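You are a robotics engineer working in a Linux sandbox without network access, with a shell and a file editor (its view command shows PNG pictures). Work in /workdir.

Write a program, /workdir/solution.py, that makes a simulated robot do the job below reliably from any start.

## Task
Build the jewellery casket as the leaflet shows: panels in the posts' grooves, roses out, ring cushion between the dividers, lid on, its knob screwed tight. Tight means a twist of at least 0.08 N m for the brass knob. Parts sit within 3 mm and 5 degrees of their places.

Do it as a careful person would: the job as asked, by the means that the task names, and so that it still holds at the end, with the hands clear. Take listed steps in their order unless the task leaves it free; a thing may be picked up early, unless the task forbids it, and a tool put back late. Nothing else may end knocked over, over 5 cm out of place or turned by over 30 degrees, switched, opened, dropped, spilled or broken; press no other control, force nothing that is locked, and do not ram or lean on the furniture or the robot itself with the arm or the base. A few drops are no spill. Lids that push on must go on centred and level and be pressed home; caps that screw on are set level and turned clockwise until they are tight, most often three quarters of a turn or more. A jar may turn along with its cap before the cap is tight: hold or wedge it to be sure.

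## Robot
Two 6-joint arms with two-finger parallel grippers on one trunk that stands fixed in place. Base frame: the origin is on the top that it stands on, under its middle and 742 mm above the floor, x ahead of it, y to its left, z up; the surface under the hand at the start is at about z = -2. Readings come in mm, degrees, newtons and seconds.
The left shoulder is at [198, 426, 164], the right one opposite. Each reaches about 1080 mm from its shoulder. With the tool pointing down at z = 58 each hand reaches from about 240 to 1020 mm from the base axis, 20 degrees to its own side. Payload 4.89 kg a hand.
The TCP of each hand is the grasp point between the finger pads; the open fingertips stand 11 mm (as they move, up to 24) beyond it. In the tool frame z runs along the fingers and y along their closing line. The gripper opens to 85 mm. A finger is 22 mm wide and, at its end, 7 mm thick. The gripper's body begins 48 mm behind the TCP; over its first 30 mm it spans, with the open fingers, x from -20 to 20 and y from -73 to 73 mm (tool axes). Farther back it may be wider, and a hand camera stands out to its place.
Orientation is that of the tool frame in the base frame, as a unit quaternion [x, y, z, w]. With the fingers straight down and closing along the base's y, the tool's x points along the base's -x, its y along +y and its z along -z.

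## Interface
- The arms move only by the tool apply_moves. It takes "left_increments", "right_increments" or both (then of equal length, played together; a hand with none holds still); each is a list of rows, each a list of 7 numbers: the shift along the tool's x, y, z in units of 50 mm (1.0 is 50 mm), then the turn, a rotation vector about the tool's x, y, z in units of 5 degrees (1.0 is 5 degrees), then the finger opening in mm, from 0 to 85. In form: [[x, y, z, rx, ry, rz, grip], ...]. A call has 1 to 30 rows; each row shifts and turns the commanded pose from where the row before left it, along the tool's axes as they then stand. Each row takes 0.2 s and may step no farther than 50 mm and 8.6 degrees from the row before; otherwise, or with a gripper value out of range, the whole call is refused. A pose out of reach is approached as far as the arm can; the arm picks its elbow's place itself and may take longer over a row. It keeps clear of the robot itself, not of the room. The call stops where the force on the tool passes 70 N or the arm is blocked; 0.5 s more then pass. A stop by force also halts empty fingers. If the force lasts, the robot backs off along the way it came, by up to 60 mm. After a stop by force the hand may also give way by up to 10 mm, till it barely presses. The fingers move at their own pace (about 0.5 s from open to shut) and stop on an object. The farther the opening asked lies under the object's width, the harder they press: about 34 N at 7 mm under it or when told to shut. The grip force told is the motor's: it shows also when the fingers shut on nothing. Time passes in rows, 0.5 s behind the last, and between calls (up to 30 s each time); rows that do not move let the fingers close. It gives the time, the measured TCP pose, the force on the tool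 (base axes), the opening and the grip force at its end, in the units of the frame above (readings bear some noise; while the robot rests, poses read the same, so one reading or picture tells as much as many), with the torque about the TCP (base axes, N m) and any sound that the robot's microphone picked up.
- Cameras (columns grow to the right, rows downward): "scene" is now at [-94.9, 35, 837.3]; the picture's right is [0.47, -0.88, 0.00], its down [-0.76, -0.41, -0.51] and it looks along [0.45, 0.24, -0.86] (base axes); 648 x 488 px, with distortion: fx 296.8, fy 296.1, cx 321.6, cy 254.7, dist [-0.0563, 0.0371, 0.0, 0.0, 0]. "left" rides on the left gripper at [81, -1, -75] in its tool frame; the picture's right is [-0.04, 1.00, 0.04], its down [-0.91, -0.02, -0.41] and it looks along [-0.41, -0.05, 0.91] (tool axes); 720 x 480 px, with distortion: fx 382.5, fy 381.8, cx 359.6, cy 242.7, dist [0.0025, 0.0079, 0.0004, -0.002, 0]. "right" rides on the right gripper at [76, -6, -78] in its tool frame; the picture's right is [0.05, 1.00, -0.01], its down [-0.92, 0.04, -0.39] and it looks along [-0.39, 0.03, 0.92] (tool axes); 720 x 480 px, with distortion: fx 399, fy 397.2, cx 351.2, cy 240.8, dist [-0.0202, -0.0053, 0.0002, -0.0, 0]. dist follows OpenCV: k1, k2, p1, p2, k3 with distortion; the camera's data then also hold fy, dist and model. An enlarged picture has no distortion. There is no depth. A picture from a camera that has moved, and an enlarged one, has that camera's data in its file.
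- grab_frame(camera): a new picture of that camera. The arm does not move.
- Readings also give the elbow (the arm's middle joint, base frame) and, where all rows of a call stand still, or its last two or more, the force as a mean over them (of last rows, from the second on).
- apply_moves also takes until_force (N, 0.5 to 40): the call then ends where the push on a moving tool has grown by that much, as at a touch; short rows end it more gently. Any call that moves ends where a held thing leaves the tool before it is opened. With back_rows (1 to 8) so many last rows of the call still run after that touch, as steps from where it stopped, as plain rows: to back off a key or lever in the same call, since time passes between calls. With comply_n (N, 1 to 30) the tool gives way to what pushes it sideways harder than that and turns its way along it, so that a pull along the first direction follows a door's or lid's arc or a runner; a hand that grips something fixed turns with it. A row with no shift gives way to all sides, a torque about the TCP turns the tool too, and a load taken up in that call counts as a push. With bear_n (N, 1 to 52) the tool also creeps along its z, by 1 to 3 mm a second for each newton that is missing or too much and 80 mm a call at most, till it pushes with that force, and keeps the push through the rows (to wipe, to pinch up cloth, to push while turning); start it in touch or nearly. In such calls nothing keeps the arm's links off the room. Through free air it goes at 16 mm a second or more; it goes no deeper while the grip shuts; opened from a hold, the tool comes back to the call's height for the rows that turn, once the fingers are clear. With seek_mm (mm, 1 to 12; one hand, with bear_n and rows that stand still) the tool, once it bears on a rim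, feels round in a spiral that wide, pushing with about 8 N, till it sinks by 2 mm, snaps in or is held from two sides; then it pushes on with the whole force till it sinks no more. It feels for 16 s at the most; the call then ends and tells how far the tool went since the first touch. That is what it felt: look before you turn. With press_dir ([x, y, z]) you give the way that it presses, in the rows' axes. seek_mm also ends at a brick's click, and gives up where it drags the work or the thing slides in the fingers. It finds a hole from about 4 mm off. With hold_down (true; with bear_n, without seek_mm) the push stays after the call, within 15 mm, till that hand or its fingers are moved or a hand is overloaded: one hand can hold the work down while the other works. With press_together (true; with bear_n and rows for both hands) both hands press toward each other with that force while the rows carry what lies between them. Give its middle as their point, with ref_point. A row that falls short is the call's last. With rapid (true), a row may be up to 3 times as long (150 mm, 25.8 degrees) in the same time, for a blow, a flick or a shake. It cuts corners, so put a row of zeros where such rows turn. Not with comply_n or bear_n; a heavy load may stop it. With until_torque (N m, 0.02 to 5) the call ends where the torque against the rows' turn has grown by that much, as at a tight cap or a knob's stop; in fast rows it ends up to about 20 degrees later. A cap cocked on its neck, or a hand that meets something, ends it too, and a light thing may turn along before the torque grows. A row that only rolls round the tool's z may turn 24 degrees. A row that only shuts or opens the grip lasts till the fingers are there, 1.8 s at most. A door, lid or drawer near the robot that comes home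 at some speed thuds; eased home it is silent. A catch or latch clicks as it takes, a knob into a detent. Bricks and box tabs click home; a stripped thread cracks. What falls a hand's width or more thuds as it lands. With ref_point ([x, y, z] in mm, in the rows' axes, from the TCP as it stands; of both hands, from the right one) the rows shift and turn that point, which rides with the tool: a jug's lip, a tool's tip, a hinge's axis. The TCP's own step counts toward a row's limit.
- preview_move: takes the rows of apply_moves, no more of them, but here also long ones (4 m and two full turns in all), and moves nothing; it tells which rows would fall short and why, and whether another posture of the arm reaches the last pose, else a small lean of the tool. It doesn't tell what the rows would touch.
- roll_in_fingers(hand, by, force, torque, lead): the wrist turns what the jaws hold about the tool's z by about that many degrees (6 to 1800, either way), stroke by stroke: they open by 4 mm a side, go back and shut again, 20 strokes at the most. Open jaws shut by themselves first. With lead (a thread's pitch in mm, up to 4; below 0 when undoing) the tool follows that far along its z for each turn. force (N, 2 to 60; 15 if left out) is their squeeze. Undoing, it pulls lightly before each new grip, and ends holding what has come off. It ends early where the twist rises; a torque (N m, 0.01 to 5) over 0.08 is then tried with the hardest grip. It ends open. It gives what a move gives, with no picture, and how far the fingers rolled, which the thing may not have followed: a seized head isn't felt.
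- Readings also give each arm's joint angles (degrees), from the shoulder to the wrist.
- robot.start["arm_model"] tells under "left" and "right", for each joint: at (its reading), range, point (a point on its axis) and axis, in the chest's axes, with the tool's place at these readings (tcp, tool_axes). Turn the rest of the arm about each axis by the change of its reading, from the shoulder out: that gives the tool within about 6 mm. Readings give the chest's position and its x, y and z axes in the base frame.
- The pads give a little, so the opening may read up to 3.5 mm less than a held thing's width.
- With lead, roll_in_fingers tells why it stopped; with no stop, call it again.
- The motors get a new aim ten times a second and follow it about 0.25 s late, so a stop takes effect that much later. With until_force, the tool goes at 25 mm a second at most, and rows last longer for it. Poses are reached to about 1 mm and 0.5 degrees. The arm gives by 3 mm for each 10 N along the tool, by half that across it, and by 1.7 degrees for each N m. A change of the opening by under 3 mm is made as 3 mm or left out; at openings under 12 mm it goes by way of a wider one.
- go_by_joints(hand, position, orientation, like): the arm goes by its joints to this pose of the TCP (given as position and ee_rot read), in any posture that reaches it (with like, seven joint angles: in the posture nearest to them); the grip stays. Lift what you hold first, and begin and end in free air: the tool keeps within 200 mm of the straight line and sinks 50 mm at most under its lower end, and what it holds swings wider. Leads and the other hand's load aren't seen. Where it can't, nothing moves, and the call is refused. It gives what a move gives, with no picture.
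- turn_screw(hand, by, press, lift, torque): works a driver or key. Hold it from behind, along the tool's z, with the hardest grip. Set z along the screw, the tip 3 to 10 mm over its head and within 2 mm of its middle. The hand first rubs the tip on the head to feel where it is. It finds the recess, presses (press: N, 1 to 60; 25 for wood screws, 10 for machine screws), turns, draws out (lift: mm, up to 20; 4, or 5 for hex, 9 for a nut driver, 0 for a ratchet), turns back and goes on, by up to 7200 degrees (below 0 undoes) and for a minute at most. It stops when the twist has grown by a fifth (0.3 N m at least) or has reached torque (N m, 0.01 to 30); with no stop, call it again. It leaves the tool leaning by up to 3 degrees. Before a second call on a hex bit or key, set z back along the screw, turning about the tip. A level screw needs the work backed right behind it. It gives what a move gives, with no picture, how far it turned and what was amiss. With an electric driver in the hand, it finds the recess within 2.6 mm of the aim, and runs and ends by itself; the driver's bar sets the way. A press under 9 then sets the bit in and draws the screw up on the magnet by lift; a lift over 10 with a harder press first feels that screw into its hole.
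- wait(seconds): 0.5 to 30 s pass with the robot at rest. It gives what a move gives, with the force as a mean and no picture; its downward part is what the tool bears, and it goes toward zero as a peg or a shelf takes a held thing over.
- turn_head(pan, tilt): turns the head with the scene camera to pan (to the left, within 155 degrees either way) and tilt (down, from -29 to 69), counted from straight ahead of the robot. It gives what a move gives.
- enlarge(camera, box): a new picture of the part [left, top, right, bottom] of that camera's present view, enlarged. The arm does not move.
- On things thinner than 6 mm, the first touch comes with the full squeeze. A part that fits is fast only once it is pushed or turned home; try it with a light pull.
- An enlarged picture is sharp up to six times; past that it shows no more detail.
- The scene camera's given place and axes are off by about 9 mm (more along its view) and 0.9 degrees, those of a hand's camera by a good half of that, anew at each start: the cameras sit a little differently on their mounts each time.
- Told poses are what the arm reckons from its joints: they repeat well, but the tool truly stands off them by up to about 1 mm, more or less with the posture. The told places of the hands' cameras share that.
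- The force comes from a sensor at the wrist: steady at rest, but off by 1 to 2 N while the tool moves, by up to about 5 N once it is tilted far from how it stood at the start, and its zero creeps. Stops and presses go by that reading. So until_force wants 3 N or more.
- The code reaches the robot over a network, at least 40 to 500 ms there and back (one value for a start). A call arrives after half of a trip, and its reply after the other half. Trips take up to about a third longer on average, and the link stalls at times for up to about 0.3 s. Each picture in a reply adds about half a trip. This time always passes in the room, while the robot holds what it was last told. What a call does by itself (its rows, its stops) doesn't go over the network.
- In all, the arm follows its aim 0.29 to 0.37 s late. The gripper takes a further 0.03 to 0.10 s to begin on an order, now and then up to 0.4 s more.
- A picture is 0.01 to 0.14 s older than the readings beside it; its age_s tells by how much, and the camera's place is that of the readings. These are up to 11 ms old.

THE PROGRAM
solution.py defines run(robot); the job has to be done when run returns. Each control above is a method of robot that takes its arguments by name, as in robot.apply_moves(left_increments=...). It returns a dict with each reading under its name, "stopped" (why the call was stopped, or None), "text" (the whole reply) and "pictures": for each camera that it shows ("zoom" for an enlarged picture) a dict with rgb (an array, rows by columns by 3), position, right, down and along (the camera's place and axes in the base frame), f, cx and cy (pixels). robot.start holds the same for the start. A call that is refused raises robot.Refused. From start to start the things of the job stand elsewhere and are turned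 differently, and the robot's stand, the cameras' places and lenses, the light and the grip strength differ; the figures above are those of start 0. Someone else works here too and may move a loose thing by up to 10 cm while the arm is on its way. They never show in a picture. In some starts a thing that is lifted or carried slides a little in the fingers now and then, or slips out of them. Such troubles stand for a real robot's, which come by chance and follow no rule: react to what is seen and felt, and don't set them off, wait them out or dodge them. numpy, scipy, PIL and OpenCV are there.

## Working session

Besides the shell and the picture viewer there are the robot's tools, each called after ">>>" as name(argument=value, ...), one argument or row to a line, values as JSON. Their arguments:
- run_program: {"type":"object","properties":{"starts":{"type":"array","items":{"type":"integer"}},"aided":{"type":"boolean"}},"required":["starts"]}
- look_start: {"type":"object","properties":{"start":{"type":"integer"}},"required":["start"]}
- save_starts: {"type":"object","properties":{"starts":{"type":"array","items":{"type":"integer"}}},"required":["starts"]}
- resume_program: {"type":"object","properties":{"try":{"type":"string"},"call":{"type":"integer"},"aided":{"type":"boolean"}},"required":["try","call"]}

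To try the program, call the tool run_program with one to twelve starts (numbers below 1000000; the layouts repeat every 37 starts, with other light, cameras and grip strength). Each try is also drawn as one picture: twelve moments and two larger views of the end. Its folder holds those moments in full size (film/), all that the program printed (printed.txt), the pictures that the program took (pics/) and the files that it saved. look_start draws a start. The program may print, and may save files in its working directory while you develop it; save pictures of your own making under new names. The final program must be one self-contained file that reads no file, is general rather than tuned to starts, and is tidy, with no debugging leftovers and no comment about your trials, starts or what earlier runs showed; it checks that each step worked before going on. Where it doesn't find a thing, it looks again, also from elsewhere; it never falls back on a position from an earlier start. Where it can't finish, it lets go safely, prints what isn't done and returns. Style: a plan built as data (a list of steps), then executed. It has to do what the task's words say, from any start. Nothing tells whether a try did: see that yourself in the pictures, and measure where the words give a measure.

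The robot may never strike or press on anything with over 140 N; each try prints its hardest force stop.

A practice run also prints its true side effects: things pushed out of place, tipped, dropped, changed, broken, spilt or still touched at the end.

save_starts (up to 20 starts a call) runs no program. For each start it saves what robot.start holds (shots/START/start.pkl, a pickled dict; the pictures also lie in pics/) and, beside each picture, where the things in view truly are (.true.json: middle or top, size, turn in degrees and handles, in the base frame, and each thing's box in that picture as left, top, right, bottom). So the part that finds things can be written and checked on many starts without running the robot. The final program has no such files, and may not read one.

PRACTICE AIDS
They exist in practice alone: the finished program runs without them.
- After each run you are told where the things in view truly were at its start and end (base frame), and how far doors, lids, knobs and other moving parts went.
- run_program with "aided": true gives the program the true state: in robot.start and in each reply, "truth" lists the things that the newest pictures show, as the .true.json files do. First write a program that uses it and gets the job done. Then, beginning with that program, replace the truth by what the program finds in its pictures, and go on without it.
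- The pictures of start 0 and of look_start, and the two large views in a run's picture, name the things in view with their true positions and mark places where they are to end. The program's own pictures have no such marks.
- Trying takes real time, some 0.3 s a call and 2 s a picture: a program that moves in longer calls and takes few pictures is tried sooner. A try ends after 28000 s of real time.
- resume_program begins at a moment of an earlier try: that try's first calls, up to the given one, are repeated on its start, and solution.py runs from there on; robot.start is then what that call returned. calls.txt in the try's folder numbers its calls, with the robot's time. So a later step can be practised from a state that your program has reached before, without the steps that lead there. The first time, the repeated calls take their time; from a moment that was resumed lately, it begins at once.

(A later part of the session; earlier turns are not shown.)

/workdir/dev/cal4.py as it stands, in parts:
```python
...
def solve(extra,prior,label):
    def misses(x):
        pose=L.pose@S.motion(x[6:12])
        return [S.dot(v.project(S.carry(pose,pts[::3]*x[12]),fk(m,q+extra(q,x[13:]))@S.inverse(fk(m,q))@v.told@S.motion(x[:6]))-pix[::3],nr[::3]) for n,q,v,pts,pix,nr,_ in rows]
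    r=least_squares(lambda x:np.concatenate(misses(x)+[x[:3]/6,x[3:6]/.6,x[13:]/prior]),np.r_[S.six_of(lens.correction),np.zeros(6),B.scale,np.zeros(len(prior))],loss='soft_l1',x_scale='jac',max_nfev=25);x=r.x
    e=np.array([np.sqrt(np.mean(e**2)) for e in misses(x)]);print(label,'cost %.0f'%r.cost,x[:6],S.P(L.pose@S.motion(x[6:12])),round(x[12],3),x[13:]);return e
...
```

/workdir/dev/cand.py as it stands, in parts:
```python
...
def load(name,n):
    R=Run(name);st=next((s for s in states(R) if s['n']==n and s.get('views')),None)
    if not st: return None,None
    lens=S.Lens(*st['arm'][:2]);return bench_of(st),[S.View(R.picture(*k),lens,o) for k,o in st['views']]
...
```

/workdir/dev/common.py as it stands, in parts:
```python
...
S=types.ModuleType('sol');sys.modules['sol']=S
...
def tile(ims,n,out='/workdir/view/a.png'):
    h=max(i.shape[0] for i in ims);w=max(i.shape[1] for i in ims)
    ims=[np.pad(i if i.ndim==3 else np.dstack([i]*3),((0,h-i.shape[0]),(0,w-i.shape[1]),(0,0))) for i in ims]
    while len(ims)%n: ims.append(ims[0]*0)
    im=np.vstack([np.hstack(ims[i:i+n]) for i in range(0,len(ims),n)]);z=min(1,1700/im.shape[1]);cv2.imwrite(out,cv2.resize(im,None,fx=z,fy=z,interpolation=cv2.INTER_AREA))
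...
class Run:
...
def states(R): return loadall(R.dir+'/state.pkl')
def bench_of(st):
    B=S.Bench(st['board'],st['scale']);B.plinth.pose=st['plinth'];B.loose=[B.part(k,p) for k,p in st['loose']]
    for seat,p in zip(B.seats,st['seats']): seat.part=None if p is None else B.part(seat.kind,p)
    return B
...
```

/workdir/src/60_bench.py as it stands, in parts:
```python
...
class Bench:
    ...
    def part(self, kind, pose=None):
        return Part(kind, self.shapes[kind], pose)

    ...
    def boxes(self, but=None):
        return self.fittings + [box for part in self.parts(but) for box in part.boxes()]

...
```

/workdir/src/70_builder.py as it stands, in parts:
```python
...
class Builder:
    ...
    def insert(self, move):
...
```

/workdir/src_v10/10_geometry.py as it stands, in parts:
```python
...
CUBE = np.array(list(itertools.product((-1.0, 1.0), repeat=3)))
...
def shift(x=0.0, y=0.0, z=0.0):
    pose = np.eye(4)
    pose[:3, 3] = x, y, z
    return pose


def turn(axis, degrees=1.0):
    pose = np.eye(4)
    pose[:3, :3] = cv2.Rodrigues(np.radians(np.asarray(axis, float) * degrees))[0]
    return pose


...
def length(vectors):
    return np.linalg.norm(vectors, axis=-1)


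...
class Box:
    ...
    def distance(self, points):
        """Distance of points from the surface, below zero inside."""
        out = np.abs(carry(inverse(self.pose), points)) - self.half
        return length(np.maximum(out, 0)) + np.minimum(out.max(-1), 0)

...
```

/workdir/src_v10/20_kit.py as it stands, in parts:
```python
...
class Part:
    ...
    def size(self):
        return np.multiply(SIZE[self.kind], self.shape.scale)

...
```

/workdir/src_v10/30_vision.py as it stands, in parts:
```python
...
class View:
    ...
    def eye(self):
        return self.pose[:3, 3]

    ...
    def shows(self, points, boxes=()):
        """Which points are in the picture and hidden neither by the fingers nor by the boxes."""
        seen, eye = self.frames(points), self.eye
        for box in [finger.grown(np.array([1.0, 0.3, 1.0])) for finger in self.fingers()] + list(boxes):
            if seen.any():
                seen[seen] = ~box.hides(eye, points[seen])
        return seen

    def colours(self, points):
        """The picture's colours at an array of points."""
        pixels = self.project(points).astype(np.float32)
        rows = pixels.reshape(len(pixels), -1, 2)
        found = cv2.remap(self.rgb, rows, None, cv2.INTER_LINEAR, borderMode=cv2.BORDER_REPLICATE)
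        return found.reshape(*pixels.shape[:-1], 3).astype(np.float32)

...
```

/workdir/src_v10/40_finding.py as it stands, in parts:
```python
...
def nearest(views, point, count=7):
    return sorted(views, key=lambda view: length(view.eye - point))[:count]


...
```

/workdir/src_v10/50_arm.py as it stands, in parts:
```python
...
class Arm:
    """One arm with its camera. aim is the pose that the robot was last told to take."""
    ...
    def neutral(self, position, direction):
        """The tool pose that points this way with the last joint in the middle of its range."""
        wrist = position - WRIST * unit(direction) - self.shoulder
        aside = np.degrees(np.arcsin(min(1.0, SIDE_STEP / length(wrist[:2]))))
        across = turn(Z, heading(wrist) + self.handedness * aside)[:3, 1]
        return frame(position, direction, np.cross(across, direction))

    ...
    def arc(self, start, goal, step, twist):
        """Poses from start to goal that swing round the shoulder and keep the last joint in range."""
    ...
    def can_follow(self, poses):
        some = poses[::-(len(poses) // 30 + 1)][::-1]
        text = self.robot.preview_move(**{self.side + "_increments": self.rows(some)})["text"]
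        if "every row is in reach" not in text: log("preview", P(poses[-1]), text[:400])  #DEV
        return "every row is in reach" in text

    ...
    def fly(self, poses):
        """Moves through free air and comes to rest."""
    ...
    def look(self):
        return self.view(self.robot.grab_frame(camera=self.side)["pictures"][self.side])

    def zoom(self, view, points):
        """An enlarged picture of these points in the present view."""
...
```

```bash
cd /workdir && cat > dev/rib2.py <<'EOF'
from cand import *
from scipy import ndimage
from rib import ribbing as rib1
carry,inverse,unit,Y,Z,tones_of=S.carry,S.inverse,S.unit,S.Y,S.Z,S.tones_of
def seams(part, views, others):
    """How dark the views show the seams between the cushion's five rolls."""
    axis, depths = part.pose[:3, 1], []
    rolls = np.linspace(-0.4, 0.4, 80, endpoint=False).reshape(4, 20, 1, 1) * part.size[1] * axis
    for view in views:
        across = unit(np.cross(axis, view.eye - part.middle))
        points = part.middle + np.cross(across, axis) * part.size[0] / 2 + rolls + np.outer(range(-5, 6), across)
        seen = view.shows(points[:, :, 5], others).all(1)
        if seen.sum() > 1:
            brightness = tones_of(view.colours(points[seen]))[..., 0].mean((0, 2))
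            depths.append(ndimage.black_tophat(brightness, 7, mode="wrap").max())
    return np.median(depths) if depths else 0
out=[]
for f in sorted(glob.glob('/tmp/cand/*.pkl')):
    name,n=f.split('/')[-1][:-4].rsplit('_',1);n=int(n)
    if sys.argv[1:] and not any(a in f for a in sys.argv[1:]): continue
    _,views=load(name,n);st,c=pickle.load(open(f,'rb'));B=bench_of(st);shown=[];row=[]
    for k,pose,sc,cred in sorted(c,key=lambda e:-e[2]):
        p=B.part(k,pose)
        if k!='cushion' or not cred or sc<.5 or any(S.length(p.middle-m)<10 for m in shown) or len(shown)>3: continue
        shown.append(p.middle);near=S.nearest(views,p.middle)
        row.append('%.2f (%4d %4d %3d) %.2f/%.2f'%(sc,*S.carry(S.inverse(B.plinth.pose),p.middle).round(),rib1(p,near,B.boxes())[0],seams(p,near,B.boxes())))
    print(name[9:],n,' | '.join(row),flush=True)
EOF
python dev/rib2.py
```

```text
205 888 0.57 ( -51    6  87) 0.07/0.07 | 0.55 ( -68    5  78) 0.06/0.07 | 0.54 ( 329  -91  18) 0.02/0.03 | 0.53 ( -49   -1  63) 0.05/0.05
205 949 0.73 (  30    4  60) 0.31/0.33 | 0.58 ( 219   68  43) 0.01/0.01 | 0.57 ( 238   20  40) 0.09/0.07
234 1189 0.64 (   7    1  69) 0.04/0.04 | 0.64 ( 117  -28  38) 0.19/0.20 | 0.59 ( -23   -5  80) 0.04/0.04 | 0.58 ( 116   -9  37) 0.11/0.09
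234 1280 0.71 (  -2    2  48) 0.04/0.02 | 0.59 (  10    2  71) 0.04/0.04 | 0.51 (  44    2  52) 0.03/0.06 | 0.51 ( -51    0  66) 0.04/0.05
234 1345 0.55 (   6    1  53) 0.04/0.06 | 0.54 (  24    1  57) 0.03/0.03 | 0.54 (  55    6  70) 0.04/0.03 | 0.53 (  48    2  56) 0.05/0.06
234 1399 0.63 ( -56   -2  58) 0.05/0.04 | 0.56 ( -27   -2  63) 0.03/0.03 | 0.53 (   3   -1  64) 0.04/0.03 | 0.50 ( -27   11  63) 0.03/0.09
234 1471 0.57 ( -24    0  64) 0.03/0.03 | 0.55 (  47    0  61) 0.04/0.04
234 1518 0.56 ( -50    0  61) 0.05/0.04 | 0.51 (  55    7  70) 0.05/0.04 | 0.50 (  50    2  61) 0.04/0.05
234 1584 0.58 (  48    2  60) 0.06/0.06
234 1648 0.62 ( -51    1  63) 0.03/0.04 | 0.60 ( -23    1  68) 0.04/0.06 | 0.56 (  16    1  65) 0.04/0.04 | 0.55 ( -21   15  73) 0.03/0.08
234 1713 0.60 (  -1    1  52) 0.03/0.06 | 0.58 ( -46    0  67) 0.04/0.03 | 0.58 (  41    1  44) 0.04/0.08 | 0.54 (  13    1  83) 0.05/0.08
234 1778 0.64 ( -49   -3  63) 0.04/0.03 | 0.59 ( -22   -2  64) 0.04/0.05 | 0.51 (  18   -2  62) 0.03/0.04
234 1825 0.67 ( -53    0  62) 0.04/0.05 | 0.60 (  12    1  64) 0.03/0.04 | 0.60 ( -25    0  68) 0.04/0.05
234 1896 0.64 ( -52    0  62) 0.04/0.04 | 0.61 (  13    0  65) 0.03/0.03 | 0.59 (  81    4  39) 0.04/0.02 | 0.58 ( -19   -2  87) 0.05/0.07
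237 1104 0.69 (  -1    1  45) 0.04/0.08 | 0.65 ( 120  -33  17) 0.17/0.21 | 0.63 (   2   24  51) 0.04/0.03 | 0.62 ( 119  -17  18) 0.18/0.20
237 1168 0.65 ( 125  -34  17) 0.21/0.27 | 0.59 ( -26   -3  83) 0.05/0.04 | 0.58 ( 116  -34  26) 0.26/0.23 | 0.57 (  10   -1  68) 0.05/0.05
241 1100 0.66 (   1    0  49) 0.02/0.10 | 0.59 (  75  -24  78) 0.27/0.35 | 0.57 (  15    1  75) 0.04/0.08 | 0.52 ( -53    1  63) 0.05/0.07
241 1154 0.66 ( -44    3  48) 0.03/0.09 | 0.66 (  75  -24  78) 0.21/0.33 | 0.64 ( -63    2  78) 0.04/0.07 | 0.53 (  23    7  85) 0.04/0.11
241 1208 0.66 (  75  -24  79) 0.36/0.47 | 0.65 (  -2    0  48) 0.04/0.06 | 0.56 (  75   -6  79) 0.25/0.21 | 0.55 ( 326  -75  19) 0.01/0.01
241 1273 0.62 (  75  -24  78) 0.26/0.36 | 0.57 ( -52    1  66) 0.06/0.05 | 0.52 (  21    1  66) 0.03/0.06 | 0.52 ( -16    1  68) 0.03/0.06
242 1022 0.69 ( 104  -23  61) 0.36/0.54 | 0.60 (   0    1  60) 0.05/0.05 | 0.56 ( -23    1  69) 0.04/0.07 | 0.55 ( 196   72  42) 0.01/0.02
242 956 0.68 (   1    0  43) 0.03/0.10 | 0.66 ( 104  -23  62) 0.35/0.60 | 0.56 ( -54   -3  60) 0.04/0.04 | 0.55 (  92  -29  73) 0.28/0.49
245 859 0.75 ( 126  -66  41) 0.31/0.65 | 0.64 (   0    1  58) 0.03/0.08 | 0.61 (   4    0  41) 0.03/0.11 | 0.56 (  49    0  39) 0.04/0.07
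254 1142 0.70 ( 116  -25  29) 0.16/0.21 | 0.69 ( -50    3  53) 0.04/0.07 | 0.61 (  32    2  72) 0.03/0.04
254 1197 0.73 ( -44    2  44) 0.04/0.05 | 0.69 ( 116  -25  29) 0.17/0.22 | 0.60 (  32    2  72) 0.04/0.04 | 0.56 (   0    1  51) 0.03/0.04
254 1252 0.70 ( 116  -25  29) 0.18/0.22 | 0.61 (  23    1  79) 0.04/0.09 | 0.57 ( -56    1  61) 0.03/0.08 | 0.54 (  30    3  70) 0.03/0.05
254 1307 0.74 (   2    2  49) 0.04/0.07 | 0.69 (  42    2  48) 0.04/0.07 | 0.67 ( 116  -25  29) 0.16/0.22 | 0.66 ( -45    2  50) 0.05/0.08
254 1436 0.70 ( 116  -25  29) 0.16/0.24 | 0.66 (  -1    0  46) 0.04/0.02 | 0.62 ( -46    4  46) 0.04/0.05 | 0.56 (  -5   -2  65) 0.04/0.03
254 1491 0.63 ( -46    0  47) 0.04/0.09 | 0.63 (  -3   -1  55) 0.03/0.06 | 0.63 ( 116  -25  27) 0.18/0.24 | 0.61 (  19   -2  80) 0.04/0.06
254 1599 0.72 ( 116  -24  28) 0.20/0.26 | 0.62 (  -6    2  56) 0.03/0.03 | 0.59 ( 111   -6  32) 0.17/0.19 | 0.57 ( -47   -8  47) 0.04/0.10
254 1654 0.68 ( 116  -24  28) 0.20/0.27 | 0.59 (  -7    1  63) 0.05/0.09 | 0.56 ( -48    5  49) 0.04/0.05 | 0.53 (  25   -3  64) 0.03/0.04
254 1709 0.71 ( 116  -24  28) 0.19/0.26 | 0.64 ( -46    3  51) 0.07/0.03 | 0.62 (  -7    1  63) 0.05/0.10 | 0.51 ( -53   -1  66) 0.05/0.05
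254 1764 0.55 ( -50    3  47) 0.03/0.05 | 0.53 (  23   -2  62) 0.03/0.04
254 1821 0.67 ( 116  -25  28) 0.19/0.25 | 0.61 (  -6    2  55) 0.04/0.05 | 0.52 (  25   -3  64) 0.04/0.05
254 1876 0.70 ( 116  -25  28) 0.20/0.26 | 0.66 ( -45    3  48) 0.04/0.03 | 0.59 (  -6    3  55) 0.04/0.03 | 0.59 ( 110   -6  31) 0.19/0.20
254 1931 0.69 ( 116  -25  28) 0.19/0.27 | 0.61 (  -7    1  62) 0.05/0.07 | 0.57 (  25   -3  64) 0.03/0.04 | 0.57 (  53    2  61) 0.05/0.07
254 1986 0.68 ( 116  -25  28) 0.20/0.26 | 0.62 ( -45    3  48) 0.04/0.03 | 0.61 (  52    1  63) 0.05/0.06 | 0.55 ( -54    0  66) 0.05/0.05
254 2041 0.66 ( 117  -25  28) 0.21/0.29 | 0.62 ( -45    3  48) 0.03/0.02 | 0.60 (  -6    2  56) 0.03/0.03 | 0.54 (  25   -3  64) 0.03/0.04
254 2096 0.69 ( 117  -25  28) 0.19/0.27
254 2151 0.71 ( 117  -25  28) 0.20/0.28 | 0.67 ( -50    3  47) 0.03/0.05 | 0.63 ( -15   -1  72) 0.04/0.09 | 0.60 (  -6    3  55) 0.04/0.03
254 2206 0.68 ( 117  -25  28) 0.19/0.28 | 0.56 (  -7   -3  63) 0.03/0.09 | 0.55 (  25   -3  64) 0.03/0.03 | 0.52 ( -47   -8  47) 0.03/0.09
254 2261 0.67 ( 117  -25  28) 0.18/0.29 | 0.57 ( -15   -7  92) 0.05/0.16 | 0.57 ( -48    4  45) 0.03/0.04 | 0.57 ( -25    0  59) 0.04/0.06
254 2316 0.70 ( 117  -25  28) 0.17/0.27 | 0.61 ( -47    6  48) 0.03/0.05 | 0.61 (  -6    3  56) 0.03/0.04 | 0.57 ( -47   -8  47) 0.04/0.10
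254 2418 0.70 (  -3   -2  55) 0.03/0.04 | 0.62 ( -46    3  47) 0.04/0.05 | 0.56 (  24   -1  65) 0.05/0.03 | 0.54 (  56   -1  61) 0.04/0.04
254 2502 0.71 ( 117  -25  26) 0.17/0.23 | 0.61 (  36    2  53) 0.04/0.05 | 0.60 ( 112   -5  28) 0.18/0.19 | 0.57 ( -53   -1  65) 0.05/0.07
255 1060 0.79 (   1    0  43) 0.07/0.12 | 0.78 ( 113  -48  26) 0.21/0.25 | 0.67 ( 111  -30  27) 0.16/0.21 | 0.63 ( -52    2  67) 0.10/0.05
255 1649 0.76 ( 187 -113  47) 0.07/0.10 | 0.63 ( 210   71  41) 0.03/0.02 | 0.62 (  62   -3  80) 0.12/0.09 | 0.58 ( -50    0  65) 0.09/0.06
255 1831 0.68 ( 186 -121  48) 0.05/0.18 | 0.61 (  24    2  68) 0.07/0.07 | 0.59 (  55    3  64) 0.08/0.06 | 0.58 (  86  115  83) 0.04/0.03
255 2018 0.74 ( 186 -121  47) 0.06/0.24 | 0.64 ( 214 -233  37) 0.04/0.03 | 0.61 ( -24    2  60) 0.09/0.09 | 0.59 (  56    4  91) 0.07/0.07
255 2190 0.73 ( 216 -122  47) 0.07/0.16 | 0.60 (  51    0  43) 0.05/0.12 | 0.60 (  56    4  92) 0.07/0.07 | 0.56 (  24    2  69) 0.07/0.07
```

```bash
cd /workdir && grep -v "grooves\|recheck\|standing\|reseat\|roses\|track" runs/037_start237/log.txt | awk -F'[][ ]' '$2>=184 && $2<=215' | cut -c1-250; python - <<'EOF'
import sys;sys.path.insert(0,'dev')
from common import *
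R=Run('037_start237')
for n in range(190,206):
    k,name,kw,r=R.rec[n]
    if name=='apply_moves': print(n,len(kw['left_increments']),r['left_position'],r['left_ee_rot'],r['left_joint angles'],r['left_elbow'],r['left_ft_force'])
print(R.rec[201][3]['text'])
EOF
ls runs/037_start237 runs/037_start237/film
```

```text
[184 199] ==== STEP 3 survey
[184 199] plinth match 0.845
[184 199] fallen [('post', 0.7, [497, 271, 38], 90)]
[184 199] survey ['lid', 'cushion', 'post', 'post', 'post', 'long panel', 'long panel', 'short panel', 'short panel', 'divider', 'divider', 'knob', 'post']
[184 199] ==== STEP 4 rescue post
[189 199] ASIDE post (520.0 291.8 38.6 yaw 131.1 tilt 90.4) pitch -30 cost 6.2 (515.8 365.8 5.4 yaw -77.6 tilt 0.0)
[197 245] measure post 0.73 0.60 [-0.95  1.03  0.03  1.04  0.45  0.2 ] (520.6 291.1 37.5 yaw 130.6 tilt 89.4)
[197 245] measure post 0.82 0.82 [ 0.02  0.22  0.62 -0.15  0.05  0.05] (520.2 290.7 37.3 yaw 130.6 tilt 89.5)
[200 250] settle 2 0.62 [ 0.14 -0.36  0.2  -0.07 -0.26  0.01]
[201 254] STOPPED stopped in row 13 (left hand): the arm was blocked (forearm on something outside); the commanded pose is now the measured one
[201 254] TROUBLE the arm stopped: stopped in row 13 (left hand): the arm was blocked (forearm on something outside); the commanded pose is now the measured one 
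[202 256] opened 31.4 [-2.  -0.4 -0.3]
[205 260] ==== PLAN 3 find the parts
191 11 [499.7, 286.9, 140.8] [0.416, 0.91, 0.0, 0.001] [-0.1, 0.8, 0.0, 121.0, 121.8, 89.9, -49.3] [66.0, 413.1, 589.0] [0.2, -0.5, 0.6]
195 18 [474.5, 251.7, 116.4] [0.81, 0.303, 0.47, -0.176] [30.5, 22.1, 0.0, 138.7, 189.9, 145.4, -124.0] [193.9, 332.9, 558.0] [-2.0, -0.2, 0.1]
198 5 [474.6, 251.7, 96.2] [0.814, 0.299, 0.467, -0.174] [30.3, 25.7, 0.0, 139.1, 194.1, 144.8, -124.9] [215.9, 321.0, 547.0] [-1.7, 0.0, -0.1]
199 4 [474.9, 251.0, 88.0] [0.814, 0.3, 0.467, -0.171] [30.2, 27.2, 0.0, 139.1, 195.8, 144.4, -124.7] [224.0, 316.1, 541.9] [-1.5, -0.4, 0.2]
200 4 [474.4, 252.0, 88.3] [0.815, 0.301, 0.464, -0.171] [30.1, 26.9, 0.0, 139.2, 195.4, 144.2, -124.7] [223.1, 317.9, 542.9] [-1.5, 0.0, 0.5]
201 13 [476.5, 253.8, 72.8] [0.814, 0.303, 0.466, -0.17] [29.7, 30.3, 0.0, 139.1, 199.5, 144.1, -125.1] [243.1, 307.9, 530.9] [-2.2, -0.2, -0.4]
202 3 [476.4, 253.9, 72.8] [0.814, 0.303, 0.466, -0.17] [29.7, 30.3, 0.0, 139.1, 199.5, 144.1, -125.1] [243.1, 307.9, 530.9] [-2.0, -0.4, -0.3]
203 8 [476.4, 254.0, 118.4] [0.814, 0.303, 0.466, -0.17] [29.7, 21.3, 0.0, 139.0, 190.3, 144.1, -125.1] [190.0, 338.0, 559.9] [-1.8, 0.1, -1.1]
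runs/037_start237:
calls.txt
film
film.png
fits.pkl
log.txt
pics
printed.txt
rec.pkl
solution.py
state.pkl

runs/037_start237/film:
00_0s.png
01_53s.png
02_150s.png
03_272s.png
04_519s.png
05_799s.png
06_1125s.png
07_1389s.png
08_1925s.png
09_2376s.png
10_3129s.png
11_3313s.pngTraceback (most recent call last):
  File "<stdin>", line 6, in <module>
KeyError: 'left_increments'
```

```bash
cd /workdir && python - <<'EOF'
import sys;sys.path.insert(0,'dev')
from common import *
from scipy.spatial.transform import Rotation as Ro
R=Run('037_start237');st=R.rec[0][3];m=st['arm_model']['left'];print(m)
B=bench_of(states(R)[3])
def joints(q):
    T=np.eye(4);out=[]
    for at,p,a,x in zip(m['at'],m['point'],m['axis'],q):
        out.append(S.carry(T,np.array(p,float))+st['chest position'])
        if np.linalg.norm(a)>0: T=T@S.shift(*p)@S.turn(np.array(a,float),x-at)@S.shift(*-np.array(p,float))
    out.append(S.carry(T,np.array(m['tcp'],float))+st['chest position']);return np.array(out)
r=R.rec[201][3];J=joints(r['left_joint angles']);print(J);print(r['text'])
print('in board-middle frame');print(S.carry(S.inverse(B.middle),J));print(B.half)
print('leaflet dist',B.surroundings[2].distance(J))
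EOF
python -c "
import cv2;a=cv2.imread('/workdir/runs/037_start237/film/00_0s.png');b=cv2.imread('/workdir/runs/037_start237/film/03_272s.png');import numpy as np;cv2.imwrite('/workdir/view/a.png',np.hstack([a,b]));print(a.shape)"
```

```text
{'at': [-30.41, -14.14, 0.0, 116.39, 102.3, 90.02, -30.39], 'range': [[-170.0, 170.0], [-95.0, 112.0], [0.0, 0.0], [2.0, 164.0], [-66.0, 273.0], [-170.0, 170.0], [-175.0, 175.0]], 'point': [[60.0, 420.0, 0.0], [129.9, 301.0, 0.0], [129.9, 301.0, 0.0], [-26.0, 361.4, 412.2], [304.4, 555.3, 329.0], [368.6, 445.8, 329.0], [454.9, 496.5, 229.1]], 'axis': [[0.0, 0.0, -1.0], [-0.5062, 0.8624, 0.0], [0.0, 0.0, 0.0], [-0.5062, 0.8624, 0.0], [0.5062, -0.8624, 0.0], [0.8624, 0.5062, 0.0009], [-0.0006, -0.0007, 1.0]], 'slides': [False, False, False, False, False, False, False], 'tcp': [455.0, 496.6, 87.0], 'tool_axes': [[-1.0, -0.0003, -0.0006], [-0.0003, 1.0, 0.0007], [0.0006, 0.0007, -1.0]]}
[[ 59.9  419.9  164.1 ]
 [ -8.44 300.   164.1 ]
 [ -8.44 300.   164.1 ]
 [242.74 307.55 531.14]
 [305.35 271.81 145.8 ]
 [242.42 161.58 145.77]
 [383.24 174.5  145.2 ]
 [476.56 253.78  73.09]]
time: 254.5
left_position: [476.5, 253.8, 72.8]
left_ee_rot: [0.814, 0.303, 0.466, -0.17]
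left_ft_force: [-2.2, -0.2, -0.4]
left_moment: [0.1, -0.18, -0.15]
left_gripper_width: 31.4
left_finger_force: 0.2
left_joint angles: [29.7, 30.3, 0.0, 139.1, 199.5, 144.1, -125.1]
left_elbow: [243.1, 307.9, 530.9]
right_position: [460.1, -420.0, 419.5]
right_ee_rot: [0.168, 0.986, -0.002, -0.001]
right_ft_force: [0.0, 0.6, -0.3]
right_moment: [-0.07, 0.01, -0.04]
right_gripper_width: 85.1
right_finger_force: 0.0
right_joint angles: [-19.5, -14.3, 0.0, 91.7, 77.3, 90.2, -0.1]
right_elbow: [-36.9, -378.0, 575.9]
left joints allow a turn about the tool's z of: [50.0, -300.0]
the left forearm leant on something, up to 79 N
chest position: [-0.1, -0.1, 164.1]
chest axes: [[1.0, 0.0, 0.0], [0.0, 1.0, 0.0], [0.0, 0.0, 1.0]]
head pan, tilt: [12.1, 59.3]
hardest press of base, trunk or arm so far: 79 N
stops so far: 1
stopped in row 13 (left hand): the arm was blocked (forearm on something outside); the commanded pose is now the measured one
in board-middle frame
[[ 161.3  -354.85  158.67]
 [ 292.65 -312.49  158.67]
 [ 292.65 -312.49  158.67]
 [ 102.2  -148.54  525.7 ]
 [  80.12  -79.92  140.36]
 [ 200.95  -41.05  140.33]
 [  88.31   44.45  139.76]
 [ -34.05   48.93   67.65]]
[333.63 152.23]
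leaflet dist [547.39 507.24 507.24 513.38 286.21 250.97 173.24 138.7 ]
(400, 640, 3)
```

View /workdir/view/a.png

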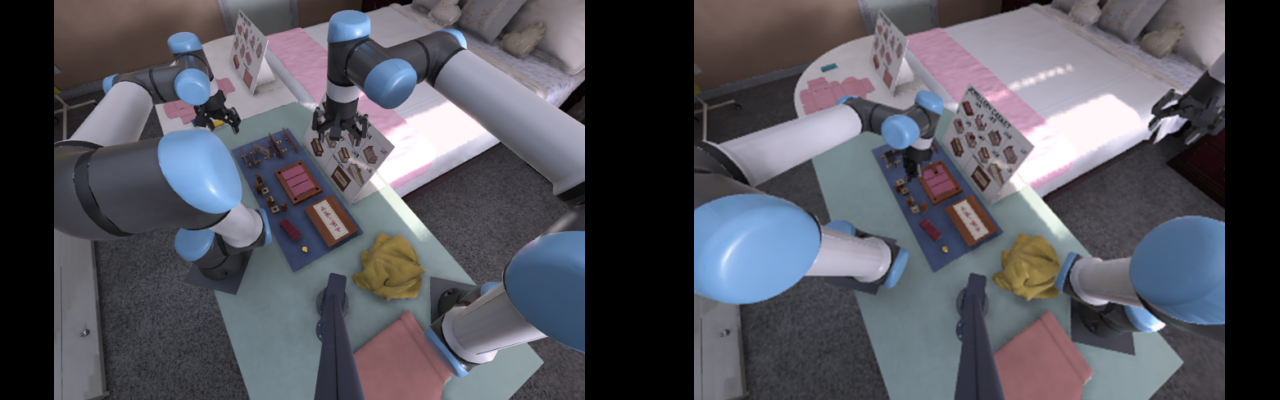

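```bash
cd /workdir && cat tools/build.py && sed -n 195,206p runs/037_start237/calls.txt | cut -c1-150 && cat > dev/x_side.py <<'EOF'
def _run(robot):
    arm = Arm(robot, 'right')
    for k, (eye, at) in enumerate((((420, -150, 190), (330, 270, 90)), ((300, -130, 170), (330, 270, 90)))):
        way = unit(np.subtract(at, eye)); tool = arm.neutral(np.array(eye, float), way) @ turn(Y, 20)
        path = arm.arc(arm.aim, tool, 40.0, 8.0)
        print(arm.can_follow(path))
        if arm.can_follow(path):
            arm.fly(path); v = arm.look(); arm.zoom(v, np.array(at) + CUBE * 90)
    robot.grab_frame(camera='scene')
EOF
python tools/build.py extra=dev/x_side.py
```

```text
"""build.py [final] [stop=N] [resume=RUN:STEP] [extra=file]"""
import sys,glob,re,pickle,base64,zlib
opt=dict(a.split('=') if '=' in a else (a,1) for a in sys.argv[1:])
src='\n\n'.join(open(f).read() for f in sorted(glob.glob('/workdir/src/[0-9]*.py')))
if 'final' in opt: src=''.join(l for l in src.splitlines(True) if not l.rstrip().endswith('#DEV'))
else:
    src+='\n\n'+open('/workdir/dev/hooks.py').read()
    if 'stop' in opt: src+='_STOP = %s\n'%opt['stop']
    if 'resume' in opt:
        run,step=opt['resume'].split(':');f=open(f'/workdir/runs/{run}/state.pkl','rb')
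        while (st:=pickle.load(f))['number']!=int(step): pass
        src+='_RESUME = %r\n'%base64.b64encode(zlib.compress(pickle.dumps(st)));print('resume at call',st['n'])
    if 'extra' in opt: src+=open(opt['extra']).read()
compile(src,'solution.py','exec');open('/workdir/solution.py','w').write(src);print(len(src.splitlines()),'lines')
195 244.9 s apply_moves
196 245.0 s grab_frame
197 245.1 s enlarge
198 247.0 s apply_moves
199 248.5 s apply_moves
200 250.1 s apply_moves
201 254.5 s apply_moves
202 255.8 s apply_moves
203 258.2 s apply_moves
204 258.3 s preview_move
205 259.8 s apply_moves
206 259.9 s preview_move
2431 lines
```

>>> resume_program(
  try="037_start237",
  call=201,
)

```text
start 237: the program ran to its end; ended at 262 s after 14 calls; force stops 0; side effects: the hand isn't clear of casket post; picture: runs/038_start237/film.png
truly, at the start (base frame, mm): corner post middle [405.0, 394.0, 37.0], turned 131.0 degrees; corner post middle [356.0, 383.0, 36.0], turned 145.0 degrees; corner post middle [305.0, 314.0, 36.0], turned -144.0 degrees; corner post middle [298.0, 252.0, 36.0], turned -89.0 degrees; long rose panel middle [611.0, 389.0, 30.0], turned 42.0 degrees; long rose panel middle [660.0, 336.0, 30.0], turned 42.0 degrees; short rose panel middle [508.0, 502.0, 30.0], turned -138.0 degrees; short rose panel middle [571.0, 443.0, 30.0], turned -108.0 degrees; divider middle [599.0, 402.0, 23.0], turned -138.0 degrees; divider middle [523.0, 467.0, 23.0], turned 30.0 degrees; ring cushion middle [218.0, 206.0, 21.0], turned 146.0 degrees; casket lid middle [292.0, 66.0, 27.0], turned 43.0 degrees; brass knob middle [154.0, 133.0, 19.0], turned 145.0 degrees; blue work board middle [418.0, 267.0, 8.0], turned -138.0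 degrees; casket plinth middle [444.0, 238.0, 18.0], turned -138.0 degrees; casket leaflet middle [606.0, 74.0, 130.0], turned -137.0 degrees
truly, at the end (base frame, mm): corner post middle [496.0, 271.0, 38.0], turned 131.0 degrees; corner post middle [356.0, 383.0, 36.0], turned 145.0 degrees; corner post middle [305.0, 314.0, 36.0], turned -144.0 degrees; corner post middle [298.0, 252.0, 36.0], turned -89.0 degrees; long rose panel middle [611.0, 389.0, 30.0], turned 42.0 degrees; long rose panel middle [660.0, 336.0, 30.0], turned 42.0 degrees; short rose panel middle [508.0, 502.0, 30.0], turned -138.0 degrees; short rose panel middle [571.0, 443.0, 30.0], turned -108.0 degrees; divider middle [599.0, 402.0, 23.0], turned -138.0 degrees; divider middle [522.0, 467.0, 23.0], turned 30.0 degrees; ring cushion middle [218.0, 206.0, 21.0], turned 146.0 degrees; casket lid middle [292.0, 66.0, 27.0], turned 43.0 degrees; brass knob middle [154.0, 133.0, 19.0], turned 145.0 degrees; casket plinth middle [444.0, 238.0, 18.0], turned -138.0 degrees; blue work board middle [418.0, 267.0, 8.0], turned -138.0 degrees; yellow shorts middle [148.0, -163.0, 30.0], its own corners (two of the hem, then the upper outer ends) [[104.0, -192.0, -2.0], [187.0, -276.0, -1.0], [276.0, -213.0, 1.0], [195.0, -84.0, 0.0]], the middle of its top edge [213.0, -210.0, -1.0], 18% lying open
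True
True
```

```bash
cd /workdir && cp solution_033_final.py.txt solution.py; ls runs/038_start237/pics | tail; python - <<'EOF'
import sys;sys.path.insert(0,'dev')
from common import *
fs=sorted(glob.glob('runs/038_start237/pics/*.png'))[-5:]
tile([cv2.imread(f) for f in fs],2)
EOF
```

```text
235_right.json
235_right.png
236_zoom.json
236_zoom.png
240_right.json
240_right.png
241_zoom.json
241_zoom.png
242_scene.json
242_scene.png
```

View /workdir/view/a.png

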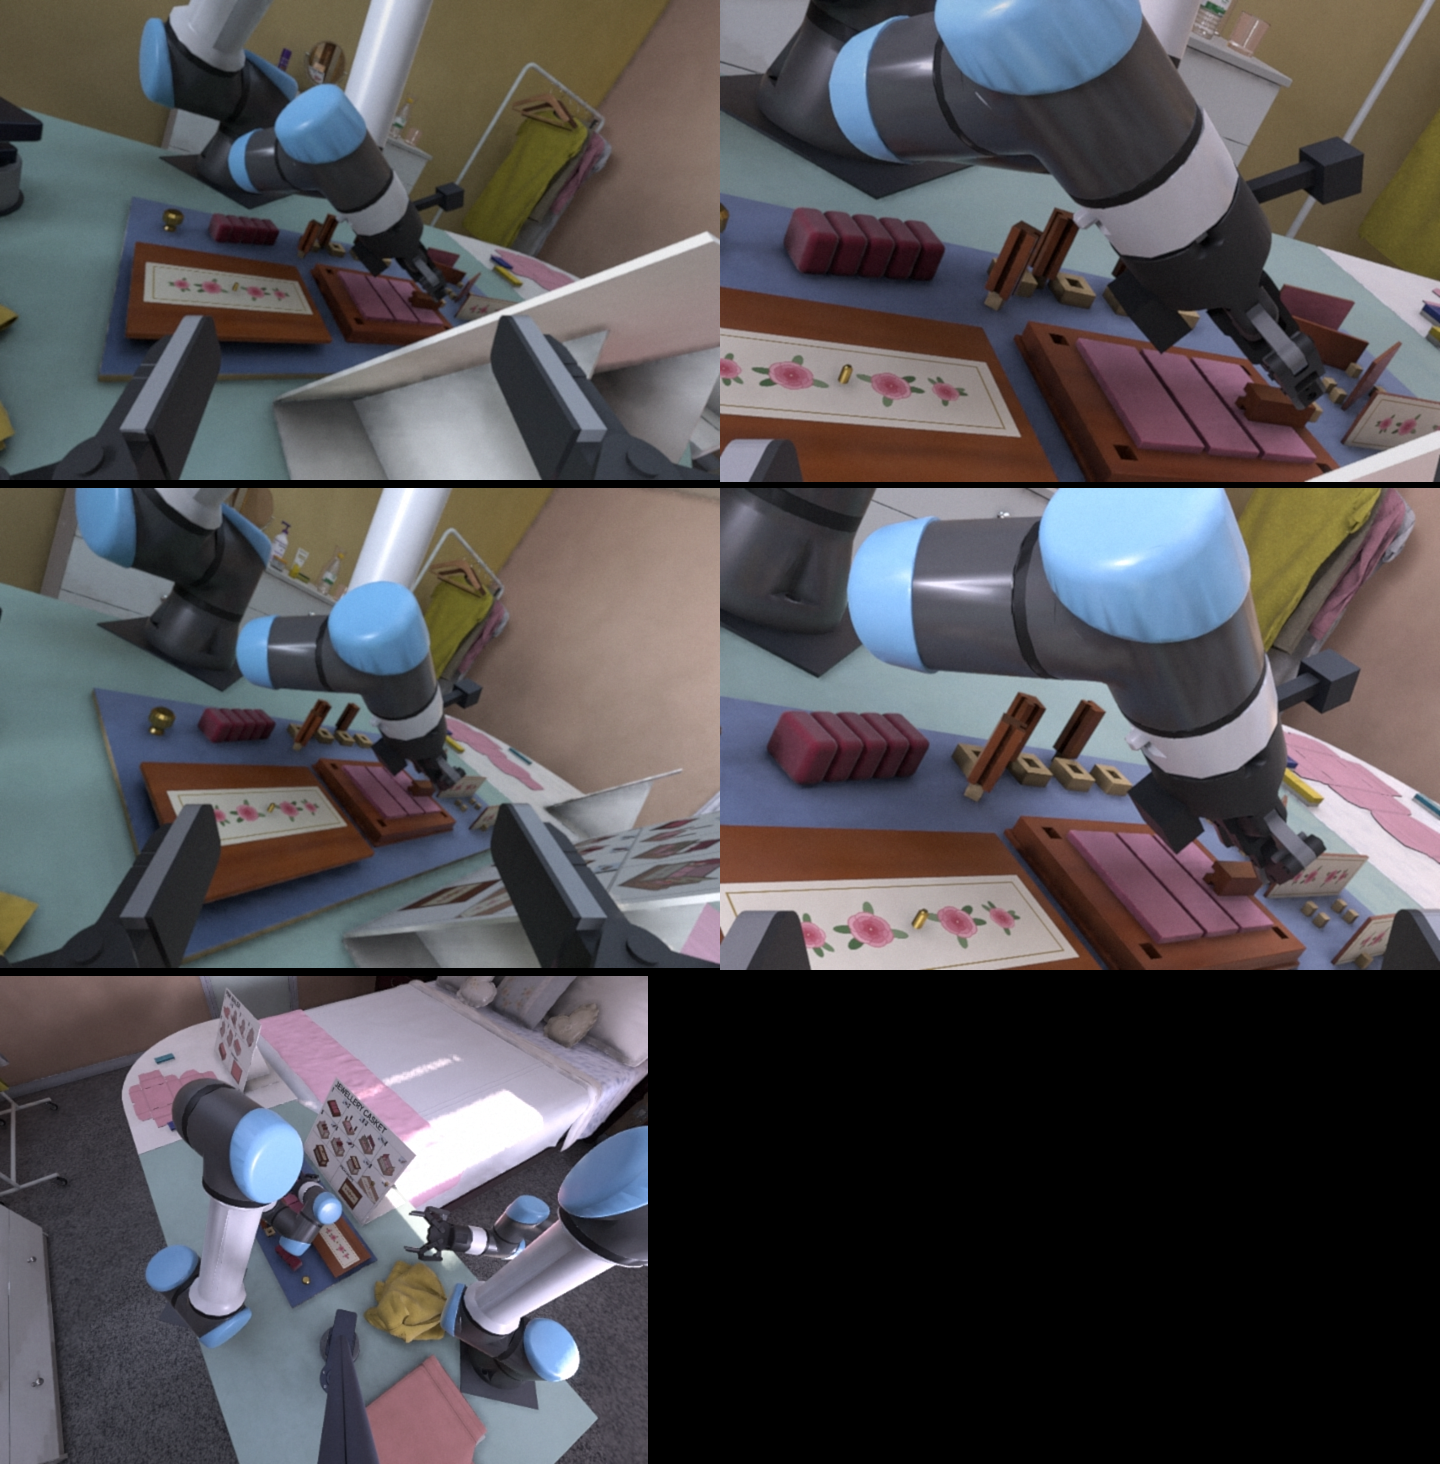

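```bash
cd /workdir && python - <<'EOF'
import sys;sys.path.insert(0,'dev')
from common import *
from scipy.spatial.transform import Rotation as Ro
T=S.shift(476.5,253.8,72.8);T[:3,:3]=Ro.from_quat([0.814,0.303,0.466,-0.17]).as_matrix()
def ray(n,px):
    j=json.load(open(f'runs/038_start237/pics/{n}_zoom.json'));j=j.get('camera',j) if isinstance(j.get('camera'),dict) else j
    d=np.array(j['along'])+np.array(j['right'])*(px[0]-j['cx'])/j['f']+np.array(j['down'])*(px[1]-j['cy'])/j.get('fy',j['f'])
    return np.array(j['position']),S.unit(d)
for a,b in (((447,349),(452,389)),((388,287),(410,327)),((486,319),(483,355)),((615,165),(610,185))):
    A=np.zeros((3,3));y=np.zeros(3)
    for o,d in (ray(236,a),ray(241,b)): M=np.eye(3)-np.outer(d,d);A+=M;y+=M@o
    print(S.carry(S.inverse(T),np.linalg.solve(A,y)))
EOF
grep -n "def clearance" -A12 src/10_geometry.py; cat dev/cover2.py dev/fall.py | head -80
```

```text
[-56.12  23.92 -87.21]
[ -57.26    1.49 -129.46]
[-28.77  16.61 -79.78]
[ 86.89  -1.71 -99.21]
161:def clearance(points, boxes, enough=15.0):
162-    """The least distance of the points from the boxes, capped at enough."""
163-    middle = (points.min(0) + points.max(0)) / 2
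164-    radius = length(points - middle).max()
165-    near = [box for box in boxes if box.distance(middle) < radius + enough]
166-    return min([enough] + [box.distance(points).min() for box in near])
from cover import *
def way2(i):
    B,p=scene(cs[i]);t=time.time();arm=fake_arm();inv=S.inverse(B.board);s='%d %s %s '%(i,p.kind,S.carry(inv,p.middle).round())
    m=B.way_out(arm,p)
    if m: s+='PINCH w%.0f pitch %d cost %.1f to %s '%(m.grasp.width,m.grasp.pitch,m.grasp.cost,S.carry(inv,p.at(m.goal).middle).round())
    w=B.way_to_draw(arm,p)
    if w: s+='DRAW %s tilt %.0f then %d'%((inv[:3,:3]@w[1]).round(),S.angle_between(w[0][:3,2],-S.Z),len(B.picks(arm,(setattr(p,'pose',S.shift(*w[1])@p.pose),p)[1])))
    return s+' %.0fs'%(time.time()-t)
cs=pickle.load(open('/tmp/drops.pkl','rb'));rs=pickle.load(open('/tmp/cover0.pkl','rb'))
with Pool() as P:
    for s in P.imap(way2,sorted((i for i,r in enumerate(rs) if r[0]=='NONE'),key=lambda i:cs[i]['st']['loose'][cs[i]['i']][0])): print(s,flush=True)
from common import *
CASES=[('015_start17',-1),('015_start23',-1),('015_start24',-1),('015_start25',-1),('015_start27',-1),('015_start7',-1),('013_start11',-1),('013_start20',-1),('013_start28',-1),('017_start17',1),('017_start21',2),('017_start29',-1),('017_start31',4),('019_start194',2),('019_start194',3),('019_start194',-1),('019_start196',5),('019_start196',6),('019_start196',2),('024_start196',1)]
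def load(i):
    R,B,views=survey_of(*CASES[i]);L=S.log;S.log=lambda *a:None
    for p in list(B.loose):
        f=S.fit_edges(p,S.nearest(views,p.middle),B.boxes(p),S.ANY_WAY,(2.5,1.2,.6))
        if f.score<.55: B.loose.remove(p)
    S.log=L;return B,views
def fake_arm(side='left'):
    a=S.Arm.__new__(S.Arm);a.skew=0;a.handedness=1 if side=='left' else -1;a.shoulder=np.array([60.,420*a.handedness,164.]);a.can_reach=lambda p:True;return a
def updated(i):
    import os
    R,B,views=survey_of(*CASES[i]);f='/tmp/upd%d.pkl'%i;L=S.log;S.log=lambda *a:None
    if not os.path.exists(f):
        B.update(views);pickle.dump([(p.kind,p.pose) for p in B.loose],open(f,'wb'))
    B.loose=[B.part(k,p) for k,p in pickle.load(open(f,'rb'))];S.log=L;return B,views
```

```bash
cd /workdir && cat > dev/fore.py <<'EOF'
from common import *
out=[]
for d in sorted(glob.glob('/workdir/runs/0[23]*/state.pkl')):
    name=d.split('/')[-2]
    if int(name[:3])<26: continue
    R=Run(name);st=R.rec[0][3];m=st['arm_model']['left'];sts=states(R)
    if 'at' not in m: continue
    def joints(q):
        T=np.eye(4);out=[]
        for at,p,a,x in zip(m['at'],m['point'],m['axis'],q):
            out.append(S.carry(T,np.array(p,float))+st['chest position'])
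            if np.linalg.norm(a)>0: T=T@S.shift(*p)@S.turn(np.array(a,float),x-at)@S.shift(*-np.array(p,float))
        return np.array(out)
    best=[]
    for n,(k,nm,kw,r) in R.rec.items():
        if nm!='apply_moves' or not isinstance(r,dict) or r['left_position'][2]>120: continue
        q=r['left_ee_rot']
        if q[2]**2+q[3]**2<.05: continue
        J=joints(r['left_joint angles'])[4:]
        s=[s for s in sts if s['n']<=n]
        if not s: continue
        B=bench_of(s[-1]);best.append((*np.min([b.distance(J) for b in B.boxes()+B.surroundings],0).round(),n))
    if best: print(name,np.array(min(best)),np.min(best,0)[:3])
EOF
python dev/fore.py; grep -l "blocked\|leant" runs/0[1-3]*/printed.txt
```

```text
026_start205 [270. 270. 150. 152.] [270. 270. 150.]
028_start205 [270. 269. 148. 253.] [270. 269. 148.]
028_start221 [206. 165.  95. 199.] [206. 165.  95.]
028_start223 [223. 242. 137. 880.] [223. 242. 122.]
028_start225 [180. 194. 130. 815.] [180. 184. 111.]
028_start227 [235. 212. 109. 638.] [235. 212. 109.]
028_start229 [140. 114. 130. 127.] [140. 114. 122.]
029_start209 [ 166.  193.   67. 1389.] [166. 193.  67.]
031_start205 [272. 275. 138. 254.] [272. 275. 138.]
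032_start232 [ 189.  192.  153. 1315.] [189. 192.  84.]
032_start233 [308. 252. 118. 126.] [308. 252. 118.]
032_start242 [272. 269. 148. 265.] [272. 269. 148.]
036_start247 [166. 144. 101.  96.] [166. 144. 101.]
037_start233 [178. 228. 108. 830.] [178. 228. 108.]
037_start234 [173. 160. 105. 481.] [173. 156.  88.]
037_start237 [ 79. 116. 117. 201.] [ 79. 103. 117.]
037_start238 [ 152.  164.   87. 1322.] [152. 149.  87.]
037_start240 [166. 143. 100. 500.] [166. 143.  89.]
037_start241 [213. 161.  74. 436.] [213. 161.  74.]
037_start242 [ 208.  263.  155. 1037.] [208. 263. 138.]
037_start245 [211. 223. 154. 874.] [211. 223. 154.]
037_start249 [171. 204. 122. 201.] [171. 160. 122.]
037_start252 [192. 162.  69. 704.] [192. 162.  69.]
037_start254 [197. 167.  64. 379.] [197. 167.  64.]
037_start255 [ 144.  213.  123. 2206.] [144. 190.  82.]
runs/026_start205/printed.txt
runs/037_start237/printed.txt
```

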